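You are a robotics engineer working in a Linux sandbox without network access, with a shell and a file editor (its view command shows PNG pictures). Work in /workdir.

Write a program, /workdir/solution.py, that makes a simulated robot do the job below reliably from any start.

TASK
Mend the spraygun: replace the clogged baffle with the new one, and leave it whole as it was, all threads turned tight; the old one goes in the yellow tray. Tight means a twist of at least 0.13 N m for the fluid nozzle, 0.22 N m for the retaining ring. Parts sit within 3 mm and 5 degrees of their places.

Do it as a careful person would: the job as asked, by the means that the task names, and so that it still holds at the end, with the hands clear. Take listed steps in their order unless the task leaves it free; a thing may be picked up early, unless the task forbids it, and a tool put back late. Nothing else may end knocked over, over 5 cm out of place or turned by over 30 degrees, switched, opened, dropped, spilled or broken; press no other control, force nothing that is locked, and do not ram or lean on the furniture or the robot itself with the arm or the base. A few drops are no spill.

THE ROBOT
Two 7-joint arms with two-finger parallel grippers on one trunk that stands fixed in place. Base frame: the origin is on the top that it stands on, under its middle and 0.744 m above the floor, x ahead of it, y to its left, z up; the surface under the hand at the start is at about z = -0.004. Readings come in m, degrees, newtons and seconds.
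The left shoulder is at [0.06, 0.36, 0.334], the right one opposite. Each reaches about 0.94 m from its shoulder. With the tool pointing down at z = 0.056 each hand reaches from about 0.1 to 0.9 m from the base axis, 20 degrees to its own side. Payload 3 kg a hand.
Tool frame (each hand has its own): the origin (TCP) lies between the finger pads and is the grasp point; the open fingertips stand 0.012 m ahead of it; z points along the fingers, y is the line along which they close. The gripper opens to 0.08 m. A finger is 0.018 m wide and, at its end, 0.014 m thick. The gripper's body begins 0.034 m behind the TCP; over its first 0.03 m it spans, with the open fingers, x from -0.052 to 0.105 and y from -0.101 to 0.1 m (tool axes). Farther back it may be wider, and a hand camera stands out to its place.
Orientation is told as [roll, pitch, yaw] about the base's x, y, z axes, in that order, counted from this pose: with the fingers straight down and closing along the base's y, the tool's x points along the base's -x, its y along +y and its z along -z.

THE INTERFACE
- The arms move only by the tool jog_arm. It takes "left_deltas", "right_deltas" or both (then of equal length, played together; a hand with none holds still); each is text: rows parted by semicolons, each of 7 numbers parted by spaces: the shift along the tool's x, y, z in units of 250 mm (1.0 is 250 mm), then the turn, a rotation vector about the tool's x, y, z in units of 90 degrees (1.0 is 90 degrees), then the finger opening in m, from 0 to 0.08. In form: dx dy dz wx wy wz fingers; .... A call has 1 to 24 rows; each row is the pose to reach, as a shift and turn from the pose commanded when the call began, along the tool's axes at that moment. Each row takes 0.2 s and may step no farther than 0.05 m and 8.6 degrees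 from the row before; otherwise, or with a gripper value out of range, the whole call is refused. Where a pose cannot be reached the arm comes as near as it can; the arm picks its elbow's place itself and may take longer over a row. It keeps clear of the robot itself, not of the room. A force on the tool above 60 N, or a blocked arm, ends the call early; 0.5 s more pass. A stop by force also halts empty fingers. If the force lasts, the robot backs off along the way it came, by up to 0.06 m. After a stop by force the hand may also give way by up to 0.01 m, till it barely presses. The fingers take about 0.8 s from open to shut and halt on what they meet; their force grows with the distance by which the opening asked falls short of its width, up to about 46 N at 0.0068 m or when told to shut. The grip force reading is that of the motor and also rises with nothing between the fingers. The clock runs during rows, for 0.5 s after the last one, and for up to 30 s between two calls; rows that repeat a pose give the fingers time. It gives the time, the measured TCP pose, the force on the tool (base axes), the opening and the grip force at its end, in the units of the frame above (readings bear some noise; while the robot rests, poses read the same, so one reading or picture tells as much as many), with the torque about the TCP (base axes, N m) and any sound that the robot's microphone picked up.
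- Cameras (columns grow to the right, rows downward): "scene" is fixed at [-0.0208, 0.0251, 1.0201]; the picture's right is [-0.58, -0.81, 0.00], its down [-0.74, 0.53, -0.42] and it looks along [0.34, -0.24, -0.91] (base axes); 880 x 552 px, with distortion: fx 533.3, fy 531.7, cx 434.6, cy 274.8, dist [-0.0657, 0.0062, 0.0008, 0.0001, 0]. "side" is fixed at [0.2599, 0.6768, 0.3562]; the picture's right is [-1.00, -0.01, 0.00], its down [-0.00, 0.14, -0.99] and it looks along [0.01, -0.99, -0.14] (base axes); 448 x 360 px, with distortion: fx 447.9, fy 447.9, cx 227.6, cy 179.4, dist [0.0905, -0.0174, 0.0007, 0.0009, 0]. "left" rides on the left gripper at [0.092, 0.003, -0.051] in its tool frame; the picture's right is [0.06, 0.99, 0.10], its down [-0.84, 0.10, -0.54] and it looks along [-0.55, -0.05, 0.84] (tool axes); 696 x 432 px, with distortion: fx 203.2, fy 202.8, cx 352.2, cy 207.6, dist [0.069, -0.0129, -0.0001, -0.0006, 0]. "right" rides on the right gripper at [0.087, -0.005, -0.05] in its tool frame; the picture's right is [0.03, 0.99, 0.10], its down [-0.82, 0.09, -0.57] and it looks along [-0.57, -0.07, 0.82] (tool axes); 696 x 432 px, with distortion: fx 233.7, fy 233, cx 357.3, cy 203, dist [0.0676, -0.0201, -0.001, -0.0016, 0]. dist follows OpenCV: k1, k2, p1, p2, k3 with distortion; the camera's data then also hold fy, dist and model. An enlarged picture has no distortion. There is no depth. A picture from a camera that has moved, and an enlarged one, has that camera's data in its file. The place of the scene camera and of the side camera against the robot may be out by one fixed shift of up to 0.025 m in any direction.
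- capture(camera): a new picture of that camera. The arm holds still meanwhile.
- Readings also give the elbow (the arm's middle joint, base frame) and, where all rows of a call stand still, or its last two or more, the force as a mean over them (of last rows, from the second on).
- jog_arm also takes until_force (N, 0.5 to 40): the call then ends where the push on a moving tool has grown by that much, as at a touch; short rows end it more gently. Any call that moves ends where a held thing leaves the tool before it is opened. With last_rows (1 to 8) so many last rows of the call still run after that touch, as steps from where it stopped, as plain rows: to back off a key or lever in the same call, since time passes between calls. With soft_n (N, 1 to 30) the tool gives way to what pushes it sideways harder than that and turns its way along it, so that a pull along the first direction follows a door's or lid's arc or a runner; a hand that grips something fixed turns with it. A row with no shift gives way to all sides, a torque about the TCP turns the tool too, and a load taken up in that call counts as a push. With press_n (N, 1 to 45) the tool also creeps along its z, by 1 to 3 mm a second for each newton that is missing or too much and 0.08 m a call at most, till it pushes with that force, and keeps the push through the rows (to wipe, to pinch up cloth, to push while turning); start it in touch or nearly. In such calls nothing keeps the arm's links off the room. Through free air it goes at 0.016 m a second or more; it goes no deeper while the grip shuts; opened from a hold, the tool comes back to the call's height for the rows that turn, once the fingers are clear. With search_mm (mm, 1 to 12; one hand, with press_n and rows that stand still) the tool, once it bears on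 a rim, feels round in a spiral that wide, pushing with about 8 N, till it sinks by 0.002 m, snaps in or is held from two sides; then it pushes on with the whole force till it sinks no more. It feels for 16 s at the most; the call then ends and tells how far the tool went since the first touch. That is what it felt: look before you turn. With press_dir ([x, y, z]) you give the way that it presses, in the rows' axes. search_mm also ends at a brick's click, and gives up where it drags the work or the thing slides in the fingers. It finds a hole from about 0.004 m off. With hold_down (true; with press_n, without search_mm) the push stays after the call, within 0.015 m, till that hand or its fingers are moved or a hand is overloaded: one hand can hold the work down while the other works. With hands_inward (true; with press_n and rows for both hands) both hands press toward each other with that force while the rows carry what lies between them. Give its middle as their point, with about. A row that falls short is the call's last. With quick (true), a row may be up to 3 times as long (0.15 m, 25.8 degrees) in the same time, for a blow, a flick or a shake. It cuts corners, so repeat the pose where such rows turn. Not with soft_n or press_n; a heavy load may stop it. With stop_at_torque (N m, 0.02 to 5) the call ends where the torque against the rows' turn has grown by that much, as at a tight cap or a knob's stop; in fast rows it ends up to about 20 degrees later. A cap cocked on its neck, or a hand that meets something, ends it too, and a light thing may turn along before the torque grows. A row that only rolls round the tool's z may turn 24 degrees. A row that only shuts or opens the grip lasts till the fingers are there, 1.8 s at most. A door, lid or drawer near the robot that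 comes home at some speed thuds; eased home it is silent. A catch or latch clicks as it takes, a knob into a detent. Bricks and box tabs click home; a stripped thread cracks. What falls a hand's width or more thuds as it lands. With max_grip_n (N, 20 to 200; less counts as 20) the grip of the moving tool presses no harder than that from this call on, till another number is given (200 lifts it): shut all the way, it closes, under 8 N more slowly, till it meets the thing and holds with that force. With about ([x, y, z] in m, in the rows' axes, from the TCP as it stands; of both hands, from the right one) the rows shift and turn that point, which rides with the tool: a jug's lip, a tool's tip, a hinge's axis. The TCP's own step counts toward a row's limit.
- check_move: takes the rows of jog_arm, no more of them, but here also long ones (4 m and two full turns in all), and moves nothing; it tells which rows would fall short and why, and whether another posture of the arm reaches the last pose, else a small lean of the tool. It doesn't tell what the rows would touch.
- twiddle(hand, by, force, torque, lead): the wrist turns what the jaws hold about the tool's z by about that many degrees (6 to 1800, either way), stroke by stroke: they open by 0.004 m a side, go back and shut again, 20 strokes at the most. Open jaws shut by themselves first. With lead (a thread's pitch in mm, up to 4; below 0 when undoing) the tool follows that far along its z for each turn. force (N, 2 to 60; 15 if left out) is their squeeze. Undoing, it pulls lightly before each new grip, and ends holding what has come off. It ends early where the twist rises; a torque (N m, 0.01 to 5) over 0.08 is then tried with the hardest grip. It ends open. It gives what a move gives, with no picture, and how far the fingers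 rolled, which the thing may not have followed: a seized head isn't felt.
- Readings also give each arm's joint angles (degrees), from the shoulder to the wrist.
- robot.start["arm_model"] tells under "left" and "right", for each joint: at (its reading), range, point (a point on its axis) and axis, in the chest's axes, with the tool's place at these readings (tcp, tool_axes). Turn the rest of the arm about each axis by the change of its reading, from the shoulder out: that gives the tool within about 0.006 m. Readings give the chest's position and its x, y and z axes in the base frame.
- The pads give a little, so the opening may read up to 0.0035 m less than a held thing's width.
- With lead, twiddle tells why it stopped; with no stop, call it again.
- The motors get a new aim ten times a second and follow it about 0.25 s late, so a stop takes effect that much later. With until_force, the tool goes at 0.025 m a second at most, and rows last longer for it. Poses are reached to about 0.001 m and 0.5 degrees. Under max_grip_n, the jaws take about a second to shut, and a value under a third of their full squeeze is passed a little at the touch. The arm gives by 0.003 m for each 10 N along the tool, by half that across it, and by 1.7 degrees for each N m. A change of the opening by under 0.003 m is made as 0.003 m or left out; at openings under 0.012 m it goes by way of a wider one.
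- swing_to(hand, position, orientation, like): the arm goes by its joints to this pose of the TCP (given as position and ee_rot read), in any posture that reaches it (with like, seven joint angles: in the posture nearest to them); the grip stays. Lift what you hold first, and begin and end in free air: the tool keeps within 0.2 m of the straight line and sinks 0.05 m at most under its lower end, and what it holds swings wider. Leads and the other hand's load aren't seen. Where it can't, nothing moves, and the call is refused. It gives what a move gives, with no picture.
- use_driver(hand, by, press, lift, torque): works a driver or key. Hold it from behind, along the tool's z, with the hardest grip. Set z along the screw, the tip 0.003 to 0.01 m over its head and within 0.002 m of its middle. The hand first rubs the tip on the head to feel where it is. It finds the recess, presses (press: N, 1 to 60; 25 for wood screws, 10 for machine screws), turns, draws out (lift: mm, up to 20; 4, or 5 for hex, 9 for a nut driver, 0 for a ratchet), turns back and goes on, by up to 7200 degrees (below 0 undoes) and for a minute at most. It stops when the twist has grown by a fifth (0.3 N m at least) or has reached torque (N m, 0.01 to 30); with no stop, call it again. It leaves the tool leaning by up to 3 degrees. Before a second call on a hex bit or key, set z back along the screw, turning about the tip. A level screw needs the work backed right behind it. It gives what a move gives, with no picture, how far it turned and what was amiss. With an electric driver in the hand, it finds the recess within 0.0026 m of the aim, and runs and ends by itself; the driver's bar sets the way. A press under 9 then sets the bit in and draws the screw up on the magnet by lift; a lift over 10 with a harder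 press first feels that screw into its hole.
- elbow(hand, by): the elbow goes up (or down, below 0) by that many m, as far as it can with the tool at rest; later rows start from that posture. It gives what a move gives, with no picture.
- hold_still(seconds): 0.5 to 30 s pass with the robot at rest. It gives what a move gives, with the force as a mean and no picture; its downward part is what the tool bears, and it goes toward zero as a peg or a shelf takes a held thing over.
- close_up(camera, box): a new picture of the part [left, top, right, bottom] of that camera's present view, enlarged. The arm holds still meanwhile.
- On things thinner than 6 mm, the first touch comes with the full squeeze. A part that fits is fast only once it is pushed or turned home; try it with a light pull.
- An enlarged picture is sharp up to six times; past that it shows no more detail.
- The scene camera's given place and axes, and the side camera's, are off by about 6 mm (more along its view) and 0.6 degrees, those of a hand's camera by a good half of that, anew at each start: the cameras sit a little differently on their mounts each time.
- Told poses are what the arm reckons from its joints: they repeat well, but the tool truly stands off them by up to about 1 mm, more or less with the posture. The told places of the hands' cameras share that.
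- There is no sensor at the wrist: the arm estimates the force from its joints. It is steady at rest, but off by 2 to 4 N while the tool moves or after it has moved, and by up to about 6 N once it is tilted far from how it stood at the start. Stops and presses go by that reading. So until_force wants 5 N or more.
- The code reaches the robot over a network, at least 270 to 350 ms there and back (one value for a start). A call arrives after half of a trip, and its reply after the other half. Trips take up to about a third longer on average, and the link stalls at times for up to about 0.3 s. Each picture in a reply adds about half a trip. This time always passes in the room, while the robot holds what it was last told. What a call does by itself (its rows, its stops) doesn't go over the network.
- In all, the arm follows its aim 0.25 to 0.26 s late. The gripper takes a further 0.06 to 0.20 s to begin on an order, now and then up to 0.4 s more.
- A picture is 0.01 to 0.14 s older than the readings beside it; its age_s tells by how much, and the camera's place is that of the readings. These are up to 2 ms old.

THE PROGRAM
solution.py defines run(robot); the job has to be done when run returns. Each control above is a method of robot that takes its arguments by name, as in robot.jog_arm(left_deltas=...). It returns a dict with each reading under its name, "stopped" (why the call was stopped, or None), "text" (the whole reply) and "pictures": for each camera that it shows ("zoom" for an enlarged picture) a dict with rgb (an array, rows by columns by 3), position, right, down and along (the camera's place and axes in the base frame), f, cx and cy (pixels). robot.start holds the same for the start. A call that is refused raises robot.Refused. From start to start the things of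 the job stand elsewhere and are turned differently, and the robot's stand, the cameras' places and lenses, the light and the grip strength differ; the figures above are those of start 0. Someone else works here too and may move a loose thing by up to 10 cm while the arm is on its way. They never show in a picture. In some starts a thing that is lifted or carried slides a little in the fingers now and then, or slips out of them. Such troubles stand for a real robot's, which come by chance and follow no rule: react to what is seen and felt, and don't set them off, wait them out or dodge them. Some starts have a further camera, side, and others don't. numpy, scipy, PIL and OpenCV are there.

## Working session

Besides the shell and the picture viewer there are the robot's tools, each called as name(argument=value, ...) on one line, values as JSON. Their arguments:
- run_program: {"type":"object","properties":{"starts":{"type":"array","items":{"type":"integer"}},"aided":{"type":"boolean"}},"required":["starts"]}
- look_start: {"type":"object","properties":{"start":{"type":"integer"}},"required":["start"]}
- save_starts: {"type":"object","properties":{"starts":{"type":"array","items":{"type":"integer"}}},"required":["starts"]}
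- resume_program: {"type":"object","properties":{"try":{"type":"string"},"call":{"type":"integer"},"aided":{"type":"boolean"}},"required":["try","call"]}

Start 0 reads:
time_s: 0.0
left_position: [0.4808, 0.0635, 0.4119]
left_ee_rot: [0.0, 0.0, 0.0]
left_force: [0.0, 0.1, 0.0]
left_moment: [-0.01, 0.0, -0.02]
left_grip_width: 0.08
left_grip_force: 0.2
left_joint angles: [29.4, -8.3, 5.5, 116.2, 0.9, 72.1, 34.5]
left_elbow: [0.087, 0.3362, 0.659]
right_position: [0.4734, -0.3414, 0.4475]
right_ee_rot: [0.0, 0.1, -0.1]
right_force: [0.1, -0.1, 0.1]
right_moment: [0.02, 0.01, 0.0]
right_grip_width: 0.08
right_grip_force: 0.1
right_joint angles: [2.0, -26.4, 0.5, 128.4, 0.2, 78.1, 2.5]
right_elbow: [-0.0069, -0.362, 0.6541]
chest position: [-0.0002, -0.0001, 0.3339]
chest axes: [[1.0, 0.0004, 0.0], [-0.0004, 1.0, 0.0], [0.0, 0.0, 1.0]]
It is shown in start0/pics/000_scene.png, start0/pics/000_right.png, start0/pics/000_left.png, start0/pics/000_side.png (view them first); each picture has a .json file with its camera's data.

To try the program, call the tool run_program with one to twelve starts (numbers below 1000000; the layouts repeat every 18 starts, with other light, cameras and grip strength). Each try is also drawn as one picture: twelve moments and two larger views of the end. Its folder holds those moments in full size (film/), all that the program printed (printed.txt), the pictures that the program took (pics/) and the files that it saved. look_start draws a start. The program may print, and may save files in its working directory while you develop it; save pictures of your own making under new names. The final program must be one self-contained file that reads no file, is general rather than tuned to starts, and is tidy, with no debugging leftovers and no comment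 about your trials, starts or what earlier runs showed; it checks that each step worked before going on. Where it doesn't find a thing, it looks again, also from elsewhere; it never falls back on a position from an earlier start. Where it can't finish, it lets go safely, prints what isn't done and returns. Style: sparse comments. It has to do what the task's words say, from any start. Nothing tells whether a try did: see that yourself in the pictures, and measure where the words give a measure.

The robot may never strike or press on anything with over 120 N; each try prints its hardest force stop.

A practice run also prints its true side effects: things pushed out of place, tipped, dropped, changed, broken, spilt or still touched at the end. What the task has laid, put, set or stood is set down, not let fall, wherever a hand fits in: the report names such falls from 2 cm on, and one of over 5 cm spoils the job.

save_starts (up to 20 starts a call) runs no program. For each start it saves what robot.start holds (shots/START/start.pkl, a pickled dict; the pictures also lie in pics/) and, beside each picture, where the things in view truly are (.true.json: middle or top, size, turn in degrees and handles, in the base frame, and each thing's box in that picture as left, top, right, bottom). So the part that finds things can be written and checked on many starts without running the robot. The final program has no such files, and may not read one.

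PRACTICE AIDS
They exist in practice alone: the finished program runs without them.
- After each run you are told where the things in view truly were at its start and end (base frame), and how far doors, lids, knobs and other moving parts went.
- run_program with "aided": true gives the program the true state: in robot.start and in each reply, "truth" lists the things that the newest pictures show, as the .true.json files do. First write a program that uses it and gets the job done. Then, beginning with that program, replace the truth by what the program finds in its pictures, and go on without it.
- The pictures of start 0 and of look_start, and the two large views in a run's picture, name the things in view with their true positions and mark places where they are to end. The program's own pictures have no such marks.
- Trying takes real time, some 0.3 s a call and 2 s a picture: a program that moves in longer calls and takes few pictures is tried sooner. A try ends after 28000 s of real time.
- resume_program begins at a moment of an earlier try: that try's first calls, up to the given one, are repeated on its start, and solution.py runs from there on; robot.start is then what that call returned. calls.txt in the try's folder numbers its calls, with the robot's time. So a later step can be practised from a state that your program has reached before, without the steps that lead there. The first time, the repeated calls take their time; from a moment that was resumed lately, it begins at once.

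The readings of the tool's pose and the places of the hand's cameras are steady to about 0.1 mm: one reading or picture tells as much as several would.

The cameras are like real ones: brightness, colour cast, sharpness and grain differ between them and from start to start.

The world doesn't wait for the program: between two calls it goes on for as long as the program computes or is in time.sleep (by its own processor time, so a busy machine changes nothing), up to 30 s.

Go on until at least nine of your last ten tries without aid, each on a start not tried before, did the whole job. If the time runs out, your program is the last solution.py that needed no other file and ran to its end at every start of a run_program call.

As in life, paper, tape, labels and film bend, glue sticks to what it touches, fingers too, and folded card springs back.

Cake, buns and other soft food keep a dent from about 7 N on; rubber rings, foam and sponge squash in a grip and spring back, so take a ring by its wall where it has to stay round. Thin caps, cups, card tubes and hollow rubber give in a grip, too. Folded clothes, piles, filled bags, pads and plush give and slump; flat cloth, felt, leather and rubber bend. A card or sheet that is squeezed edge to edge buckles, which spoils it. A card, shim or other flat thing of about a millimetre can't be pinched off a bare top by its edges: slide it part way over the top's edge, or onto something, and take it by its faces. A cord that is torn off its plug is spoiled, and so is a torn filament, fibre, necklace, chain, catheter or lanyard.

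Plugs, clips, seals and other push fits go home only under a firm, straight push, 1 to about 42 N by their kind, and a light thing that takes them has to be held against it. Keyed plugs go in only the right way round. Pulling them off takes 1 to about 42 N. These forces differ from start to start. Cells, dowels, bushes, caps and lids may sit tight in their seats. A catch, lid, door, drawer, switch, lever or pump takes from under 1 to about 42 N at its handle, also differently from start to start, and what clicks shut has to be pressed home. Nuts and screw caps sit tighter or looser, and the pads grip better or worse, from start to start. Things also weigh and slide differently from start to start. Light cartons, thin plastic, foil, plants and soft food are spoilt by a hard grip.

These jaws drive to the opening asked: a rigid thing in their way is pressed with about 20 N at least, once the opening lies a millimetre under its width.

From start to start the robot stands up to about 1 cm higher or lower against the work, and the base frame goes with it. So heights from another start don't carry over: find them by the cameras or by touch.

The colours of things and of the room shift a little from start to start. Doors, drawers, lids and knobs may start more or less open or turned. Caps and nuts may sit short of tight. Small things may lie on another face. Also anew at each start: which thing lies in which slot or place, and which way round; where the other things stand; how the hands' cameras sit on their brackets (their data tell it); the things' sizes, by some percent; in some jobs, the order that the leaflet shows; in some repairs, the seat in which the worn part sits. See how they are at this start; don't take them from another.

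```bash
cd /workdir; ls -laR . | head -50; for f in start0/pics/*.json; do echo $f; cat $f; echo; done; nproc; free -g
```

```text
.:
total 16
drwxr-xr-x  4 agent agent 4096 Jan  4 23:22 .
drwxr-xr-x 22 root  root  4096 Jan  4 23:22 ..
drwxr-xr-x  2 agent agent 4096 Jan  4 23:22 pics
drwxr-xr-x  3 agent agent 4096 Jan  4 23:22 start0

./pics:
total 8
drwxr-xr-x 2 agent agent 4096 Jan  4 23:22 .
drwxr-xr-x 4 agent agent 4096 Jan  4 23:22 ..

./start0:
total 12
drwxr-xr-x 3 agent agent 4096 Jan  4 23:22 .
drwxr-xr-x 4 agent agent 4096 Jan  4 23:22 ..
drwxr-xr-x 2 agent agent 4096 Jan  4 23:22 pics

./start0/pics:
total 1824
drwxr-xr-x 2 agent agent   4096 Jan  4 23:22 .
drwxr-xr-x 3 agent agent   4096 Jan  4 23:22 ..
-rw-r--r-- 1 agent agent    277 Jan  1  1970 000_left.json
-rw-r--r-- 1 agent agent 478887 Jan  1  1970 000_left.png
-rw-r--r-- 1 agent agent    280 Jan  1  1970 000_right.json
-rw-r--r-- 1 agent agent 474459 Jan  1  1970 000_right.png
-rw-r--r-- 1 agent agent    277 Jan  1  1970 000_scene.json
-rw-r--r-- 1 agent agent 602966 Jan  1  1970 000_scene.png
-rw-r--r-- 1 agent agent    276 Jan  1  1970 000_side.json
-rw-r--r-- 1 agent agent 280463 Jan  1  1970 000_side.png
start0/pics/000_left.json
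{"position": [0.3887, 0.0685, 0.4639], "right": [-0.0598, 0.993, -0.1025], "down": [0.8353, 0.106, 0.5395], "along": [0.5465, -0.0533, -0.8357], "f": 203.2, "cx": 352.2, "cy": 207.6, "fy": 202.8, "dist": [0.069, -0.0129, -0.0001, -0.0006, 0], "model": "radial", "age_s": 0.031}
start0/pics/000_right.json
{"position": [0.3863, -0.3463, 0.4979], "right": [-0.0329, 0.9939, -0.1051], "down": [0.8214, 0.0868, 0.5638], "along": [0.5694, -0.0678, -0.8193], "f": 233.7, "cx": 357.3, "cy": 203.0, "fy": 233.0, "dist": [0.0676, -0.0201, -0.001, -0.0016, 0], "model": "radial", "age_s": 0.013}
start0/pics/000_scene.json
{"position": [-0.0208, 0.0251, 1.0201], "right": [-0.5795, -0.815, 0.0], "down": [-0.7406, 0.5266, -0.4173], "along": [0.3401, -0.2418, -0.9088], "f": 533.3, "cx": 434.6, "cy": 274.8, "fy": 531.7, "dist": [-0.0657, 0.0062, 0.0008, 0.0001, 0], "model": "radial", "age_s": 0.023}
start0/pics/000_side.json
{"position": [0.2599, 0.6768, 0.3562], "right": [-0.9999, -0.011, 0.0], "down": [-0.0015, 0.1399, -0.9902], "along": [0.0109, -0.9901, -0.1399], "f": 447.9, "cx": 227.6, "cy": 179.4, "fy": 447.9, "dist": [0.0905, -0.0174, 0.0007, 0.0009, 0], "model": "radial", "age_s": 0.027}
2
               total        used        free      shared  buff/cache   available
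Mem:               3           0           3           0           0           3
Swap:              0           0           0
```

View /workdir/start0/pics/000_scene.png

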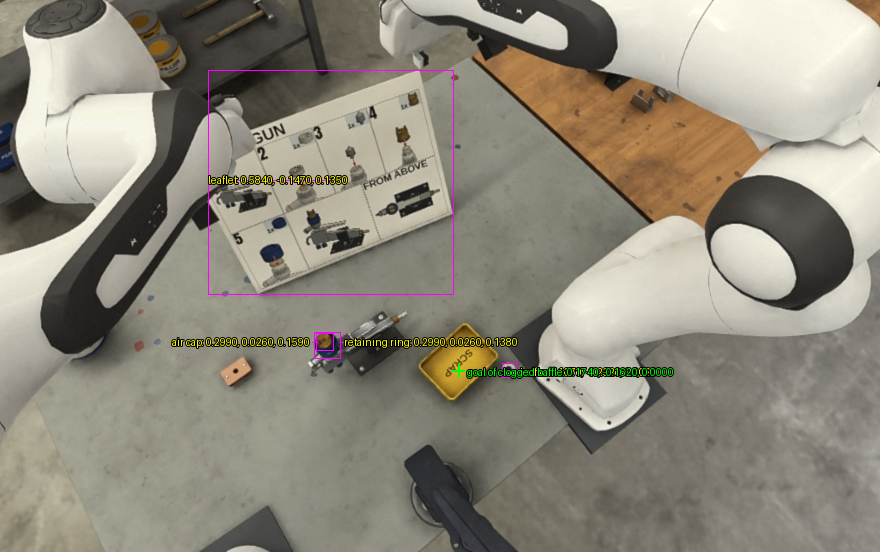

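View /workdir/start0/pics/000_right.png

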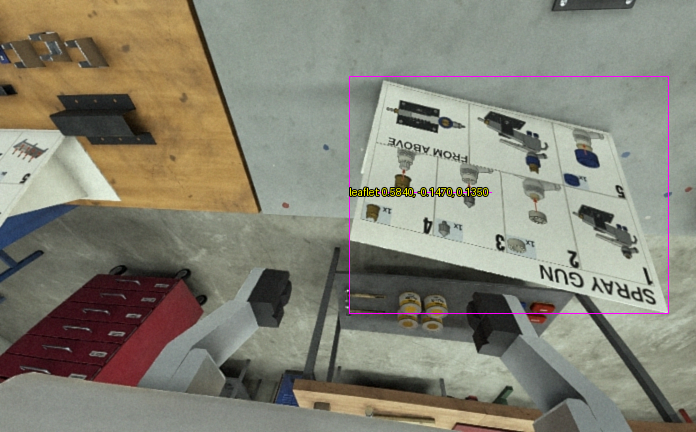

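View /workdir/start0/pics/000_left.png

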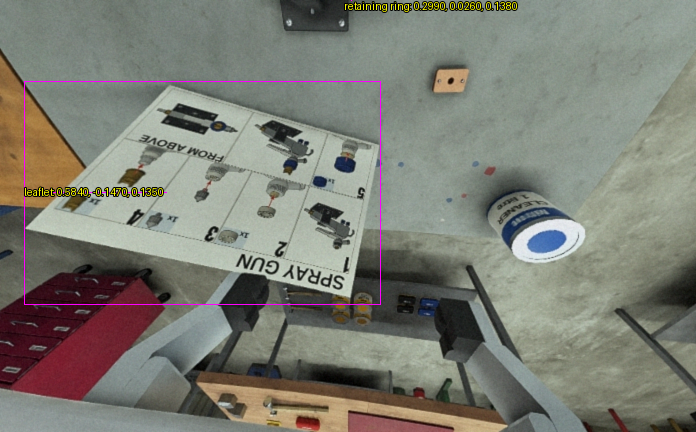

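View /workdir/start0/pics/000_side.png

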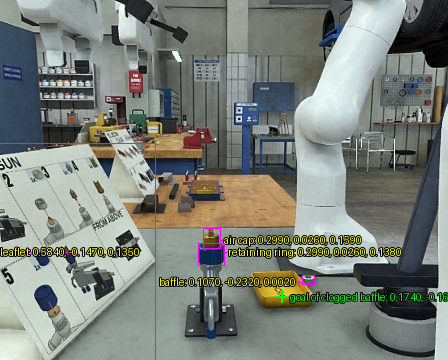

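save_starts(starts=[0,1,2,3,4,5,6,7,8,9,10,11,12,13,14,15,16,17])

```text
shots/0: start.pkl, pics/000_scene.true.json, pics/000_right.true.json, pics/000_left.true.json, pics/000_side.true.json
shots/1: start.pkl, pics/000_scene.true.json, pics/000_right.true.json, pics/000_left.true.json, pics/000_side.true.json
shots/2: start.pkl, pics/000_scene.true.json, pics/000_right.true.json, pics/000_left.true.json, pics/000_side.true.json
shots/3: start.pkl, pics/000_scene.true.json, pics/000_right.true.json, pics/000_left.true.json, pics/000_side.true.json
shots/4: start.pkl, pics/000_scene.true.json, pics/000_right.true.json, pics/000_left.true.json, pics/000_side.true.json
shots/5: start.pkl, pics/000_scene.true.json, pics/000_right.true.json, pics/000_left.true.json, pics/000_side.true.json
shots/6: start.pkl, pics/000_scene.true.json, pics/000_right.true.json, pics/000_left.true.json, pics/000_side.true.json
shots/7: start.pkl, pics/000_scene.true.json, pics/000_right.true.json, pics/000_left.true.json, pics/000_side.true.json
shots/8: start.pkl, pics/000_scene.true.json, pics/000_right.true.json, pics/000_left.true.json, pics/000_side.true.json
shots/9: start.pkl, pics/000_scene.true.json, pics/000_right.true.json, pics/000_left.true.json, pics/000_side.true.json
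shots/10: start.pkl, pics/000_scene.true.json, pics/000_right.true.json, pics/000_left.true.json, pics/000_side.true.json
shots/11: start.pkl, pics/000_scene.true.json, pics/000_right.true.json, pics/000_left.true.json, pics/000_side.true.json
shots/12: start.pkl, pics/000_scene.true.json, pics/000_right.true.json, pics/000_left.true.json, pics/000_side.true.json
shots/13: start.pkl, pics/000_scene.true.json, pics/000_right.true.json, pics/000_left.true.json, pics/000_side.true.json
shots/14: start.pkl, pics/000_scene.true.json, pics/000_right.true.json, pics/000_left.true.json, pics/000_side.true.json
shots/15: start.pkl, pics/000_scene.true.json, pics/000_right.true.json, pics/000_left.true.json, pics/000_side.true.json
shots/16: start.pkl, pics/000_scene.true.json, pics/000_right.true.json, pics/000_left.true.json, pics/000_side.true.json
shots/17: start.pkl, pics/000_scene.true.json, pics/000_right.true.json, pics/000_left.true.json, pics/000_side.true.json
```

```bash
cd /workdir; ls shots/0 shots/0/pics; for f in shots/0/pics/*.true.json; do echo $f; cat $f; echo; done; python3 -c "
import pickle
d=pickle.load(open('shots/0/start.pkl','rb'))
for k,v in d.items():
    if k=='pictures':
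        for c,p in v.items():
            print(c,{a:(b if a!='rgb' else b.shape) for a,b in p.items()})
    else: print(k,repr(v))
"; python3 -V; python3 -c "import cv2,scipy,numpy;print(cv2.__version__,scipy.__version__,numpy.__version__)"; pip list 2>/dev/null
```

```text
shots/0:
pics
start.pkl

shots/0/pics:
000_left.json
000_left.png
000_left.true.json
000_right.json
000_right.png
000_right.true.json
000_scene.json
000_scene.png
000_scene.true.json
000_side.json
000_side.png
000_side.true.json
shots/0/pics/000_left.true.json
{"time_s": 0.0, "things": [{"name": "baffle", "centre": [0.107, -0.232, 0.002], "size": [0.025, 0.025, 0.01], "yaw": -63.0, "tilt": 0, "foot_top_z": [-0.004, 0.007]}, {"name": "air cap", "centre": [0.299, 0.026, 0.159], "size": [0.028, 0.028, 0.031], "yaw": -87.0, "tilt": 0, "foot_top_z": [0.144, 0.174]}, {"name": "retaining ring", "centre": [0.299, 0.026, 0.138], "size": [0.038, 0.038, 0.024], "yaw": -87.0, "tilt": 0, "foot_top_z": [0.126, 0.15], "box": [344, -18, 359, -14]}, {"name": "yellow tray", "top": [0.174, -0.162, 0.0], "size": [0.121, 0.088], "yaw": 98.0}, {"name": "leaflet", "centre": [0.584, -0.147, 0.135], "size": [0.44, 0.202, 0.278], "yaw": -100.0, "tilt": 0, "foot_top_z": [-0.004, 0.274], "box": [24, 81, 380, 304]}]}
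shots/0/pics/000_right.true.json
{"time_s": 0.0, "things": [{"name": "baffle", "centre": [0.107, -0.232, 0.002], "size": [0.025, 0.025, 0.01], "yaw": -63.0, "tilt": 0, "foot_top_z": [-0.004, 0.007]}, {"name": "air cap", "centre": [0.299, 0.026, 0.159], "size": [0.028, 0.028, 0.031], "yaw": -87.0, "tilt": 0, "foot_top_z": [0.144, 0.174]}, {"name": "retaining ring", "centre": [0.299, 0.026, 0.138], "size": [0.038, 0.038, 0.024], "yaw": -87.0, "tilt": 0, "foot_top_z": [0.126, 0.15]}, {"name": "yellow tray", "top": [0.174, -0.162, 0.0], "size": [0.121, 0.088], "yaw": 98.0}, {"name": "leaflet", "centre": [0.584, -0.147, 0.135], "size": [0.44, 0.202, 0.278], "yaw": -100.0, "tilt": 0, "foot_top_z": [-0.004, 0.274], "box": [349, 76, 668, 313]}]}
shots/0/pics/000_scene.true.json
{"time_s": 0.0, "things": [{"name": "baffle", "centre": [0.107, -0.232, 0.002], "size": [0.025, 0.025, 0.01], "yaw": -63.0, "tilt": 0, "foot_top_z": [-0.004, 0.007], "box": [502, 363, 516, 377]}, {"name": "air cap", "centre": [0.299, 0.026, 0.159], "size": [0.028, 0.028, 0.031], "yaw": -87.0, "tilt": 0, "foot_top_z": [0.144, 0.174], "box": [316, 333, 333, 350]}, {"name": "retaining ring", "centre": [0.299, 0.026, 0.138], "size": [0.038, 0.038, 0.024], "yaw": -87.0, "tilt": 0, "foot_top_z": [0.126, 0.15], "box": [314, 332, 340, 358]}, {"name": "yellow tray", "top": [0.174, -0.162, 0.0], "size": [0.121, 0.088], "yaw": 98.0}, {"name": "leaflet", "centre": [0.584, -0.147, 0.135], "size": [0.44, 0.202, 0.278], "yaw": -100.0, "tilt": 0, "foot_top_z": [-0.004, 0.274], "box": [208, 70, 453, 294]}]}
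shots/0/pics/000_side.true.json
{"time_s": 0.0, "things": [{"name": "baffle", "centre": [0.107, -0.232, 0.002], "size": [0.025, 0.025, 0.01], "yaw": -63.0, "tilt": 0, "foot_top_z": [-0.004, 0.007], "box": [302, 275, 314, 284]}, {"name": "air cap", "centre": [0.299, 0.026, 0.159], "size": [0.028, 0.028, 0.031], "yaw": -87.0, "tilt": 0, "foot_top_z": [0.144, 0.174], "box": [203, 228, 220, 248]}, {"name": "retaining ring", "centre": [0.299, 0.026, 0.138], "size": [0.038, 0.038, 0.024], "yaw": -87.0, "tilt": 0, "foot_top_z": [0.126, 0.15], "box": [198, 243, 224, 265]}, {"name": "yellow tray", "top": [0.174, -0.162, 0.0], "size": [0.121, 0.088], "yaw": 98.0}, {"name": "leaflet", "centre": [0.584, -0.147, 0.135], "size": [0.44, 0.202, 0.278], "yaw": -100.0, "tilt": 0, "foot_top_z": [-0.004, 0.274], "box": [-4, 143, 155, 365]}]}
stopped None
text 'time_s: 0.0\nleft_position: [0.4808, 0.0635, 0.4119]\nleft_ee_rot: [0.0, 0.0, 0.0]\nleft_force: [0.0, 0.1, 0.0]\nleft_moment: [-0.01, 0.0, -0.02]\nleft_grip_width: 0.08\nleft_grip_force: 0.2\nleft_joint angles: [29.4, -8.3, 5.5, 116.2, 0.9, 72.1, 34.5]\nleft_elbow: [0.087, 0.3362, 0.659]\nright_position: [0.4734, -0.3414, 0.4475]\nright_ee_rot: [0.0, 0.1, -0.1]\nright_force: [0.1, -0.1, 0.1]\nright_moment: [0.02, 0.01, 0.0]\nright_grip_width: 0.08\nright_grip_force: 0.1\nright_joint angles: [2.0, -26.4, 0.5, 128.4, 0.2, 78.1, 2.5]\nright_elbow: [-0.0069, -0.362, 0.6541]\nchest position: [-0.0002, -0.0001, 0.3339]\nchest axes: [[1.0, 0.0004, 0.0], [-0.0004, 1.0, 0.0], [0.0, 0.0, 1.0]]'
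time_s 0.0
left_position [0.4808, 0.0635, 0.4119]
left_ee_rot [0.0, 0.0, 0.0]
left_force [0.0, 0.1, 0.0]
left_moment [-0.01, 0.0, -0.02]
left_grip_width 0.08
left_grip_force 0.2
left_joint angles [29.4, -8.3, 5.5, 116.2, 0.9, 72.1, 34.5]
left_elbow [0.087, 0.3362, 0.659]
right_position [0.4734, -0.3414, 0.4475]
right_ee_rot [0.0, 0.1, -0.1]
right_force [0.1, -0.1, 0.1]
right_moment [0.02, 0.01, 0.0]
right_grip_width 0.08
right_grip_force 0.1
right_joint angles [2.0, -26.4, 0.5, 128.4, 0.2, 78.1, 2.5]
right_elbow [-0.0069, -0.362, 0.6541]
chest position [-0.0002, -0.0001, 0.3339]
chest axes [[1.0, 0.0004, 0.0], [-0.0004, 1.0, 0.0], [0.0, 0.0, 1.0]]
scene {'position': array([-0.0208,  0.0251,  1.0201]), 'right': array([-0.5795, -0.815 ,  0.    ]), 'down': array([-0.7406,  0.5266, -0.4173]), 'along': array([ 0.3401, -0.2418, -0.9088]), 'f': 533.3, 'cx': 434.6, 'cy': 274.8, 'fy': 531.7, 'dist': array([-0.0657,  0.0062,  0.0008,  0.0001,  0.    ]), 'model': 'radial', 'age_s': 0.023, 'rgb': (552, 880, 3)}
right {'position': array([ 0.3863, -0.3463,  0.4979]), 'right': array([-0.0329,  0.9939, -0.1051]), 'down': array([0.8214, 0.0868, 0.5638]), 'along': array([ 0.5694, -0.0678, -0.8193]), 'f': 233.7, 'cx': 357.3, 'cy': 203.0, 'fy': 233.0, 'dist': array([ 0.0676, -0.0201, -0.001 , -0.0016,  0.    ]), 'model': 'radial', 'age_s': 0.013, 'rgb': (432, 696, 3)}
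left {'position': array([0.3887, 0.0685, 0.4639]), 'right': array([-0.0598,  0.993 , -0.1025]), 'down': array([0.8353, 0.106 , 0.5395]), 'along': array([ 0.5465, -0.0533, -0.8357]), 'f': 203.2, 'cx': 352.2, 'cy': 207.6, 'fy': 202.8, 'dist': array([ 0.069 , -0.0129, -0.0001, -0.0006,  0.    ]), 'model': 'radial', 'age_s': 0.031, 'rgb': (432, 696, 3)}
side {'position': array([0.2599, 0.6768, 0.3562]), 'right': array([-0.9999, -0.011 ,  0.    ]), 'down': array([-0.0015,  0.1399, -0.9902]), 'along': array([ 0.0109, -0.9901, -0.1399]), 'f': 447.9, 'cx': 227.6, 'cy': 179.4, 'fy': 447.9, 'dist': array([ 0.0905, -0.0174,  0.0007,  0.0009,  0.    ]), 'model': 'radial', 'age_s': 0.027, 'rgb': (360, 448, 3)}
arm_model {'left': {'at': [29.37, -8.33, 5.47, 116.2, 0.87, 72.07, 34.53], 'range': [[-164.0, 164.0], [-99.0, 99.0], [-164.0, 164.0], [6.0, 174.0], [-164.0, 164.0], [-33.0, 179.0], [-209.0, 119.0]], 'point': [[0.06, 0.36, 0.0], [0.06, 0.36, 0.0], [0.0201, 0.3825, 0.3127], [0.087, 0.3358, 0.3246], [0.4083, 0.1133, 0.2851], [0.4083, 0.1133, 0.2851], [0.4808, 0.0633, 0.1781]], 'axis': [[0.0, 0.0, -1.0], [0.4904, 0.8715, 0.0], [0.1263, -0.0711, -0.9894], [0.5704, 0.8212, 0.0138], [-0.784, 0.5394, 0.3074], [0.5666, 0.824, -0.0007], [0.0, 0.0008, 1.0]], 'slides': [False, False, False, False, False, False, False], 'tcp': [0.4808, 0.0632, 0.0781], 'tool_axes': [[-1.0, -0.0002, 0.0], [-0.0002, 1.0, -0.0008], [0.0, -0.0008, -1.0]]}, 'right': {'at': [1.95, -26.43, 0.52, 128.44, 0.19, 78.07, 2.46], 'range': [[-164.0, 164.0], [-99.0, 99.0], [-164.0, 164.0], [6.0, 174.0], [-164.0, 164.0], [-33.0, 179.0], [-209.0, 119.0]], 'point': [[0.06, -0.36, 0.0], [0.06, -0.36, 0.0], [-0.0806, -0.3648, 0.283], [-0.0068, -0.3615, 0.3197], [0.3856, -0.345, 0.3205], [0.3856, -0.345, 0.3205], [0.4734, -0.3414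, 0.2134]], 'axis': [[0.0, 0.0, 1.0], [-0.0341, 0.9994, 0.0], [-0.4449, -0.0152, 0.8955], [-0.0421, 0.9991, -0.004], [0.9773, 0.0404, -0.208], [-0.0414, 0.9991, -0.0007], [-0.0013, -0.0008, -1.0]], 'slides': [False, False, False, False, False, False, False], 'tcp': [0.4733, -0.3415, 0.1134], 'tool_axes': [[-1.0, 0.0015, 0.0013], [0.0015, 1.0, -0.0008], [-0.0013, -0.0008, -1.0]]}}
Python 3.13.15
4.12.0 1.16.1 2.3.5
```

```bash
cd /workdir; cat > /tmp/a.py <<'E'
import json,pickle,cv2,numpy as np
ims=[]
for s in range(18):
    t=json.load(open(f'shots/{s}/pics/000_scene.true.json'))
    d=pickle.load(open(f'shots/{s}/start.pkl','rb'))
    print('==',s,list(d['pictures']),d['pictures']['scene']['position'],d['pictures']['scene']['along'],d['pictures']['scene']['f'],d['pictures']['left']['f'],d['pictures']['right']['f'],d['left_position'],d['right_position'],d['left_ee_rot'],d['right_ee_rot'])
    for th in t['things']:
        print('   ',{k:v for k,v in th.items()})
    ims.append(d['pictures']['scene']['rgb'][:,:,::-1])
for k in range(3):
    g=np.vstack([np.hstack(ims[k*6+2*i:k*6+2*i+2]) for i in range(3)])
    cv2.imwrite(f'pics/scenes{k}.jpg',g)
E
python3 /tmp/a.py | sed "s/'name': //; s/'//g"
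```

```text
== 0 [scene, right, left, side] [-0.0208  0.0251  1.0201] [ 0.3401 -0.2418 -0.9088] 533.3 203.2 233.7 [0.4808, 0.0635, 0.4119] [0.4734, -0.3414, 0.4475] [0.0, 0.0, 0.0] [0.0, 0.1, -0.1]
    {baffle, centre: [0.107, -0.232, 0.002], size: [0.025, 0.025, 0.01], yaw: -63.0, tilt: 0, foot_top_z: [-0.004, 0.007], box: [502, 363, 516, 377]}
    {air cap, centre: [0.299, 0.026, 0.159], size: [0.028, 0.028, 0.031], yaw: -87.0, tilt: 0, foot_top_z: [0.144, 0.174], box: [316, 333, 333, 350]}
    {retaining ring, centre: [0.299, 0.026, 0.138], size: [0.038, 0.038, 0.024], yaw: -87.0, tilt: 0, foot_top_z: [0.126, 0.15], box: [314, 332, 340, 358]}
    {yellow tray, top: [0.174, -0.162, 0.0], size: [0.121, 0.088], yaw: 98.0}
    {leaflet, centre: [0.584, -0.147, 0.135], size: [0.44, 0.202, 0.278], yaw: -100.0, tilt: 0, foot_top_z: [-0.004, 0.274], box: [208, 70, 453, 294]}
== 1 [scene, right, left, side] [-0.1316 -0.1659  1.3495] [ 0.2474  0.0621 -0.9669] 723.0 200.4 209.6 [0.4076, 0.0444, 0.4526] [0.465, -0.2991, 0.4551] [0.0, 0.1, 0.0] [0.0, 0.0, 0.0]
    {baffle, centre: [0.157, -0.158, 0.006], size: [0.027, 0.027, 0.011], yaw: 72.0, tilt: 0, foot_top_z: [0.0, 0.011], box: [452, 297, 466, 312]}
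    {air cap, centre: [0.116, 0.044, 0.18], size: [0.031, 0.031, 0.034], yaw: -51.0, tilt: 0, foot_top_z: [0.163, 0.196], box: [330, 268, 348, 287]}
    {retaining ring, centre: [0.116, 0.044, 0.156], size: [0.043, 0.043, 0.026], yaw: -51.0, tilt: 0, foot_top_z: [0.143, 0.169], box: [327, 266, 354, 295]}
    {yellow tray, top: [0.305, -0.237, 0.004], size: [0.118, 0.088], yaw: -52.0}
    {leaflet, centre: [0.497, 0.028, 0.134], size: [0.424, 0.194, 0.268], yaw: -65.0, tilt: 0, foot_top_z: [0.0, 0.268], box: [286, 5, 522, 184]}
== 2 [scene, right, left, side] [ 0.5052 -0.0346  1.0725] [-0.2539 -0.2366 -0.9378] 701.8 212.6 273.0 [0.5326, 0.1111, 0.4403] [0.4254, -0.2952, 0.355] [0.0, 0.0, 0.0] [0.0, 0.0, 0.0]
    {baffle, centre: [0.309, -0.017, -0.001], size: [0.025, 0.025, 0.01], yaw: -147.0, tilt: 0, foot_top_z: [-0.006, 0.004], box: [531, 435, 549, 453]}
    {air cap, centre: [0.266, -0.05, 0.157], size: [0.028, 0.028, 0.031], yaw: -86.0, tilt: 0, foot_top_z: [0.142, 0.172], box: [549, 376, 570, 397]}
    {retaining ring, centre: [0.266, -0.05, 0.136], size: [0.038, 0.038, 0.024], yaw: -86.0, tilt: 0, foot_top_z: [0.124, 0.148], box: [541, 373, 573, 406]}
    {yellow tray, top: [0.132, -0.123, -0.002], size: [0.119, 0.092], yaw: -18.0}
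    {leaflet, centre: [0.578, -0.272, 0.134], size: [0.443, 0.203, 0.28], yaw: -75.0, tilt: 0, foot_top_z: [-0.006, 0.274], box: [54, 330, 455, 561]}
    {cleaner tin, centre: [0.59, 0.316, 0.06], size: [0.108, 0.108, 0.132], yaw: -50.0, tilt: 0, foot_top_z: [-0.006, 0.126]}
== 3 [scene, right, left, side] [-0.0221  0.0148  1.0611] [ 0.2364 -0.028  -0.9712] 526.3 229.6 202.2 [0.5575, 0.0466, 0.3548] [0.4345, -0.4274, 0.4437] [0.0, -0.1, 0.0] [0.0, 0.2, 0.0]
    {baffle, centre: [0.077, -0.154, 0.003], size: [0.025, 0.025, 0.01], yaw: 100.0, tilt: 0, foot_top_z: [-0.002, 0.008], box: [515, 357, 528, 370]}
    {air cap, centre: [0.258, 0.016, 0.162], size: [0.028, 0.028, 0.031], yaw: -92.0, tilt: 0, foot_top_z: [0.146, 0.177], box: [416, 257, 431, 273]}
    {retaining ring, centre: [0.258, 0.016, 0.141], size: [0.039, 0.039, 0.024], yaw: -92.0, tilt: 0, foot_top_z: [0.129, 0.153], box: [413, 256, 435, 280]}
    {yellow tray, top: [0.257, -0.326, 0.002], size: [0.121, 0.089], yaw: -84.0}
    {leaflet, centre: [0.534, -0.023, 0.121], size: [0.389, 0.178, 0.246], yaw: -106.0, tilt: 0, foot_top_z: [-0.002, 0.244], box: [327, 67, 540, 214]}
== 4 [scene, right, left, side] [ 0.1125 -0.2769  1.0093] [ 0.2935  0.1125 -0.9493] 438.3 217.6 205.8 [0.6195, 0.0134, 0.4162] [0.3668, -0.4912, 0.4167] [0.0, 0.0, 0.0] [0.1, 0.0, -0.1]
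    {baffle, centre: [0.345, -0.158, -0.004], size: [0.026, 0.026, 0.011], yaw: 55.0, tilt: 0, foot_top_z: [-0.01, 0.001], box: [405, 293, 417, 304]}
    {air cap, centre: [0.192, -0.081, 0.163], size: [0.03, 0.03, 0.033], yaw: -50.0, tilt: 0, foot_top_z: [0.147, 0.179], box: [333, 326, 349, 341]}
    {retaining ring, centre: [0.192, -0.081, 0.141], size: [0.041, 0.041, 0.025], yaw: -50.0, tilt: 0, foot_top_z: [0.128, 0.153], box: [332, 324, 355, 347]}
    {yellow tray, top: [0.463, -0.295, -0.006], size: [0.115, 0.09], yaw: -40.0}
    {leaflet, centre: [0.486, 0.066, 0.129], size: [0.439, 0.201, 0.277], yaw: -44.0, tilt: 0, foot_top_z: [-0.01, 0.267], box: [207, 96, 445, 288]}
== 5 [scene, right, left, side] [ 0.3361 -0.1857  1.0028] [-0.1443  0.0446 -0.9885] 666.2 229.0 232.0 [0.4833, -0.0435, 0.3961] [0.3988, -0.501, 0.3516] [0.0, 0.0, 0.0] [0.0, -0.1, 0.0]
    {baffle, centre: [0.257, -0.075, 0.0], size: [0.025, 0.025, 0.01], yaw: 80.0, tilt: 0, foot_top_z: [-0.005, 0.005], box: [489, 287, 506, 305]}
    {air cap, centre: [0.297, -0.081, 0.158], size: [0.028, 0.028, 0.031], yaw: -87.0, tilt: 0, foot_top_z: [0.143, 0.174], box: [502, 304, 524, 325]}
    {retaining ring, centre: [0.297, -0.081, 0.137], size: [0.039, 0.039, 0.024], yaw: -87.0, tilt: 0, foot_top_z: [0.126, 0.149], box: [495, 299, 528, 331]}
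    {yellow tray, top: [0.276, -0.318, -0.001], size: [0.12, 0.092], yaw: -124.0}
    {leaflet, centre: [0.503, -0.167, 0.137], size: [0.448, 0.205, 0.283], yaw: -84.0, tilt: 0, foot_top_z: [-0.005, 0.278], box: [320, 348, 692, 561]}
    {yellow tray, centre: [0.276, -0.318, 0.007], size: [0.126, 0.098, 0.024], yaw: -124.0, tilt: 0, foot_top_z: [-0.005, 0.019], box: [295, 313, 395, 399]}
== 6 [scene, right, left, side] [0.5833 0.1256 1.1666] [-0.4486 -0.0586 -0.8918] 723.0 206.7 200.2 [0.4498, 0.2939, 0.403] [0.6357, -0.2216, 0.4621] [0.0, 0.0, 0.0] [0.0, 0.0, 0.1]
    {baffle, centre: [0.217, -0.031, -0.003], size: [0.027, 0.027, 0.011], yaw: 50.0, tilt: 0, foot_top_z: [-0.008, 0.003], box: [385, 375, 402, 393]}
    {air cap, centre: [0.161, -0.031, 0.17], size: [0.031, 0.031, 0.034], yaw: 130.0, tilt: 0, foot_top_z: [0.154, 0.187], box: [381, 298, 400, 320]}
    {retaining ring, centre: [0.161, -0.031, 0.147], size: [0.042, 0.042, 0.026], yaw: 130.0, tilt: 0, foot_top_z: [0.134, 0.16], box: [376, 300, 407, 331]}
    {yellow tray, top: [0.156, 0.22, -0.004], size: [0.119, 0.089], yaw: -50.0}
== 7 [scene, right, left, side] [-0.0772  0.0429  1.0413] [ 0.3796 -0.2709 -0.8846] 617.0 178.9 238.5 [0.4841, 0.0294, 0.452] [0.3763, -0.3845, 0.4493] [0.1, 0.0, 0.0] [-0.3, 0.0, -0.1]
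    {baffle, centre: [0.164, -0.258, 0.002], size: [0.027, 0.027, 0.011], yaw: -6.0, tilt: 0, foot_top_z: [-0.004, 0.008], box: [489, 346, 504, 364]}
    {air cap, centre: [0.249, -0.012, 0.176], size: [0.031, 0.031, 0.034], yaw: -86.0, tilt: 0, foot_top_z: [0.159, 0.193], box: [329, 351, 350, 373]}
    {retaining ring, centre: [0.249, -0.012, 0.153], size: [0.042, 0.042, 0.026], yaw: -86.0, tilt: 0, foot_top_z: [0.14, 0.166], box: [325, 351, 357, 384]}
    {yellow tray, top: [0.054, -0.161, 0.0], size: [0.116, 0.091], yaw: -164.0}
    {leaflet, centre: [0.536, -0.016, 0.13], size: [0.425, 0.195, 0.268], yaw: -76.0, tilt: 0, foot_top_z: [-0.004, 0.265], box: [97, 100, 387, 391]}
== 8 [scene, right, left, side] [-0.0396 -0.1324  1.0238] [ 0.2369 -0.0286 -0.9711] 566.8 191.0 230.3 [0.406, -0.0599, 0.4567] [0.4533, -0.4761, 0.3961] [0.0, 0.0, 0.0] [0.0, 0.0, -0.1]
    {baffle, centre: [0.289, -0.394, -0.002], size: [0.027, 0.027, 0.011], yaw: -169.0, tilt: 0, foot_top_z: [-0.008, 0.003], box: [543, 221, 559, 237]}
    {air cap, centre: [0.291, -0.095, 0.17], size: [0.031, 0.031, 0.033], yaw: -90.0, tilt: 0, foot_top_z: [0.153, 0.186], box: [378, 201, 396, 221]}
    {retaining ring, centre: [0.291, -0.095, 0.147], size: [0.042, 0.042, 0.026], yaw: -90.0, tilt: 0, foot_top_z: [0.134, 0.16], box: [374, 200, 402, 231]}
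    {yellow tray, top: [0.114, -0.161, -0.004], size: [0.12, 0.092], yaw: 5.0}
    {leaflet, centre: [0.477, -0.216, 0.123], size: [0.415, 0.19, 0.262], yaw: -84.0, tilt: 0, foot_top_z: [-0.008, 0.254], box: [310, 14, 573, 213]}
== 9 [scene, right, left, side] [ 0.3123 -0.0067  1.1438] [-0.2237 -0.1203 -0.9672] 701.8 245.3 199.1 [0.5776, 0.3182, 0.357] [0.644, -0.2632, 0.3506] [0.0, 0.1, 0.0] [0.0, -0.1, 0.0]
    {baffle, centre: [0.133, -0.043, -0.005], size: [0.025, 0.025, 0.01], yaw: -151.0, tilt: 0, foot_top_z: [-0.01, 0.001], box: [462, 348, 477, 365]}
    {air cap, centre: [0.199, 0.091, 0.155], size: [0.028, 0.028, 0.031], yaw: -91.0, tilt: 0, foot_top_z: [0.14, 0.171], box: [527, 416, 547, 436]}
    {retaining ring, centre: [0.199, 0.091, 0.134], size: [0.039, 0.039, 0.024], yaw: -91.0, tilt: 0, foot_top_z: [0.122, 0.146], box: [521, 411, 551, 441]}
    {yellow tray, top: [0.077, -0.167, -0.006], size: [0.122, 0.092], yaw: 23.0}
    {cleaner tin, centre: [0.541, 0.517, 0.055], size: [0.106, 0.106, 0.129], yaw: -99.0, tilt: 0, foot_top_z: [-0.01, 0.119]}
    {leaflet, centre: [0.393, -0.173, 0.117], size: [0.402, 0.184, 0.254], yaw: -84.0, tilt: 0, foot_top_z: [-0.01, 0.244], box: [150, 361, 461, 564]}
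== 10 [scene, right, left, side] [ 0.255  -0.2293  1.1362] [-0.086   0.3382 -0.9371] 708.8 217.5 253.9 [0.5489, 0.0408, 0.4497] [0.3767, -0.3773, 0.4164] [0.0, 0.1, 0.0] [-0.1, 0.0, -0.1]
    {baffle, centre: [0.179, -0.077, -0.002], size: [0.025, 0.025, 0.011], yaw: -51.0, tilt: 0, foot_top_z: [-0.008, 0.003], box: [403, 418, 420, 436]}
    {air cap, centre: [0.078, -0.092, 0.16], size: [0.029, 0.029, 0.032], yaw: 85.0, tilt: 0, foot_top_z: [0.144, 0.176], box: [325, 390, 345, 412]}
    {retaining ring, centre: [0.078, -0.092, 0.138], size: [0.04, 0.04, 0.024], yaw: 85.0, tilt: 0, foot_top_z: [0.126, 0.151], box: [321, 388, 352, 420]}
    {yellow tray, top: [0.184, 0.132, -0.004], size: [0.116, 0.087], yaw: -58.0}
== 11 [scene, right, left, side] [0.738  0.0489 0.9778] [-0.2779 -0.1526 -0.9484] 553.4 276.4 190.5 [0.6673, 0.2059, 0.3709] [0.4278, -0.3326, 0.405] [0.0, 0.0, 0.0] [0.0, 0.0, 0.0]
    {baffle, centre: [0.406, 0.048, -0.003], size: [0.027, 0.027, 0.011], yaw: -52.0, tilt: 0, foot_top_z: [-0.008, 0.003], box: [500, 280, 516, 297]}
    {air cap, centre: [0.378, -0.164, 0.172], size: [0.031, 0.031, 0.034], yaw: 92.0, tilt: 0, foot_top_z: [0.155, 0.189], box: [404, 173, 421, 193]}
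    {retaining ring, centre: [0.378, -0.164, 0.149], size: [0.043, 0.043, 0.026], yaw: 92.0, tilt: 0, foot_top_z: [0.135, 0.162], box: [399, 175, 426, 204]}
    {yellow tray, top: [0.481, 0.145, -0.004], size: [0.123, 0.088], yaw: 170.0}
    {yellow tray, centre: [0.481, 0.145, 0.004], size: [0.129, 0.093, 0.025], yaw: 170.0, tilt: 0, foot_top_z: [-0.008, 0.016], box: [498, 306, 582, 392]}
== 12 [scene, right, left, side] [-0.0114 -0.2813  1.0612] [ 0.2033  0.1836 -0.9618] 459.8 261.5 248.6 [0.4851, -0.0068, 0.4286] [0.443, -0.4846, 0.3633] [0.0, 0.0, 0.0] [-0.3, 0.4, 0.3]
    {baffle, centre: [0.31, -0.06, 0.003], size: [0.026, 0.026, 0.011], yaw: -169.0, tilt: 0, foot_top_z: [-0.003, 0.008], box: [464, 233, 475, 244]}
    {air cap, centre: [0.136, -0.025, 0.169], size: [0.03, 0.03, 0.032], yaw: -50.0, tilt: 0, foot_top_z: [0.153, 0.185], box: [397, 254, 411, 269]}
    {retaining ring, centre: [0.136, -0.025, 0.147], size: [0.041, 0.041, 0.025], yaw: -50.0, tilt: 0, foot_top_z: [0.134, 0.159], box: [394, 253, 415, 275]}
    {yellow tray, top: [0.038, -0.165, 0.001], size: [0.123, 0.092], yaw: -99.0}
    {leaflet, centre: [0.412, 0.073, 0.137], size: [0.441, 0.202, 0.278], yaw: -53.0, tilt: 0, foot_top_z: [-0.003, 0.276], box: [351, 82, 571, 221]}
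== 13 [scene, right, left, side] [-0.0574 -0.1685  1.0063] [ 0.3428  0.0703 -0.9368] 558.8 257.9 220.3 [0.4833, -0.0434, 0.374] [0.3182, -0.4374, 0.4816] [0.0, 0.0, 0.0] [-0.1, 0.0, 0.0]
    {baffle, centre: [0.157, -0.221, 0.004], size: [0.028, 0.028, 0.011], yaw: -143.0, tilt: 0, foot_top_z: [-0.002, 0.009], box: [484, 357, 500, 373]}
    {air cap, centre: [0.117, -0.02, 0.179], size: [0.031, 0.031, 0.034], yaw: -50.0, tilt: 0, foot_top_z: [0.162, 0.196], box: [355, 331, 376, 352]}
    {retaining ring, centre: [0.117, -0.02, 0.156], size: [0.043, 0.043, 0.026], yaw: -50.0, tilt: 0, foot_top_z: [0.143, 0.169], box: [352, 330, 382, 361]}
    {yellow tray, top: [0.347, -0.317, 0.002], size: [0.119, 0.089], yaw: -42.0}
    {leaflet, centre: [0.382, 0.1, 0.137], size: [0.439, 0.201, 0.277], yaw: -44.0, tilt: 0, foot_top_z: [-0.002, 0.275], box: [176, 57, 471, 322]}
== 14 [scene, right, left, side] [0.0708 0.0034 1.0865] [ 0.1688  0.0093 -0.9856] 557.6 287.3 217.6 [0.4964, 0.147, 0.4216] [0.546, -0.3779, 0.4182] [0.0, 0.0, 0.0] [0.0, 0.1, 0.1]
    {baffle, centre: [0.148, -0.007, -0.001], size: [0.028, 0.028, 0.012], yaw: 147.0, tilt: 0, foot_top_z: [-0.007, 0.005], box: [440, 332, 454, 347]}
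    {air cap, centre: [0.256, 0.022, 0.177], size: [0.032, 0.032, 0.035], yaw: -89.0, tilt: 0, foot_top_z: [0.16, 0.195], box: [425, 255, 441, 275]}
    {retaining ring, centre: [0.256, 0.022, 0.154], size: [0.044, 0.044, 0.027], yaw: -89.0, tilt: 0, foot_top_z: [0.14, 0.167], box: [420, 254, 446, 282]}
    {yellow tray, top: [0.241, -0.318, -0.003], size: [0.122, 0.089], yaw: -81.0}
    {leaflet, centre: [0.529, -0.019, 0.126], size: [0.419, 0.192, 0.265], yaw: -103.0, tilt: 0, foot_top_z: [-0.007, 0.258], box: [352, 39, 602, 225]}
== 15 [scene, right, left, side] [-0.2091 -0.2165  1.0656] [ 0.4077  0.0911 -0.9086] 473.9 220.0 197.8 [0.4851, -0.0052, 0.4456] [0.4838, -0.4284, 0.472] [0.0, 0.0, 0.0] [0.0, 0.1, 0.0]
    {baffle, centre: [0.024, -0.121, 0.001], size: [0.027, 0.027, 0.011], yaw: -161.0, tilt: 0, foot_top_z: [-0.005, 0.006], box: [395, 384, 408, 398]}
    {air cap, centre: [0.167, 0.014, 0.174], size: [0.031, 0.031, 0.034], yaw: -85.0, tilt: 0, foot_top_z: [0.157, 0.191], box: [345, 281, 359, 297]}
    {retaining ring, centre: [0.167, 0.014, 0.151], size: [0.042, 0.042, 0.026], yaw: -85.0, tilt: 0, foot_top_z: [0.138, 0.164], box: [342, 282, 364, 306]}
    {yellow tray, top: [0.221, -0.288, -0.001], size: [0.117, 0.091], yaw: -59.0}
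    {leaflet, centre: [0.448, -0.145, 0.118], size: [0.39, 0.179, 0.247], yaw: -76.0, tilt: 0, foot_top_z: [-0.005, 0.242], box: [366, 155, 545, 266]}
== 16 [scene, right, left, side] [-0.0543 -0.2314  1.0362] [ 0.3814  0.0867 -0.9203] 554.6 201.2 170.4 [0.4794, 0.0739, 0.4366] [0.3758, -0.3711, 0.4092] [0.0, 0.0, 0.0] [0.0, 0.1, 0.0]
    {baffle, centre: [0.178, -0.064, 0.0], size: [0.026, 0.026, 0.011], yaw: -133.0, tilt: 0, foot_top_z: [-0.005, 0.006], box: [381, 357, 396, 372]}
    {air cap, centre: [0.283, -0.008, 0.166], size: [0.029, 0.029, 0.032], yaw: -93.0, tilt: 0, foot_top_z: [0.15, 0.182], box: [356, 264, 372, 282]}
    {retaining ring, centre: [0.283, -0.008, 0.144], size: [0.04, 0.04, 0.025], yaw: -93.0, tilt: 0, foot_top_z: [0.131, 0.156], box: [352, 265, 378, 292]}
    {yellow tray, top: [0.22, -0.302, -0.001], size: [0.122, 0.089], yaw: -125.0}
    {leaflet, centre: [0.505, -0.289, 0.117], size: [0.388, 0.178, 0.245], yaw: -90.0, tilt: 0, foot_top_z: [-0.005, 0.24], box: [434, 127, 660, 286]}
    {yellow tray, centre: [0.22, -0.302, 0.007], size: [0.128, 0.095, 0.025], yaw: -125.0, tilt: 0, foot_top_z: [-0.005, 0.02], box: [477, 331, 559, 388]}
== 17 [scene, right, left, side] [-0.0201 -0.1596  1.0078] [ 0.3197  0.1073 -0.9414] 566.8 234.7 201.3 [0.4835, 0.0421, 0.3771] [0.4688, -0.3445, 0.3724] [0.0, 0.0, 0.1] [0.0, 0.0, 0.1]
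    {baffle, centre: [0.174, -0.092, -0.001], size: [0.026, 0.026, 0.011], yaw: 37.0, tilt: 0, foot_top_z: [-0.007, 0.004], box: [409, 354, 424, 370]}
    {air cap, centre: [0.245, -0.012, 0.161], size: [0.029, 0.029, 0.032], yaw: -87.0, tilt: 0, foot_top_z: [0.146, 0.177], box: [373, 274, 391, 293]}
    {retaining ring, centre: [0.245, -0.012, 0.14], size: [0.04, 0.04, 0.024], yaw: -87.0, tilt: 0, foot_top_z: [0.127, 0.152], box: [370, 273, 396, 301]}
    {yellow tray, top: [0.305, -0.28, -0.003], size: [0.116, 0.088], yaw: -103.0}
    {leaflet, centre: [0.544, -0.104, 0.118], size: [0.395, 0.181, 0.249], yaw: -99.0, tilt: 0, foot_top_z: [-0.007, 0.243], box: [374, 59, 621, 271]}
    {yellow tray, centre: [0.305, -0.28, 0.005], size: [0.121, 0.093, 0.024], yaw: -103.0, tilt: 0, foot_top_z: [-0.007, 0.017], box: [497, 289, 578, 365]}
```

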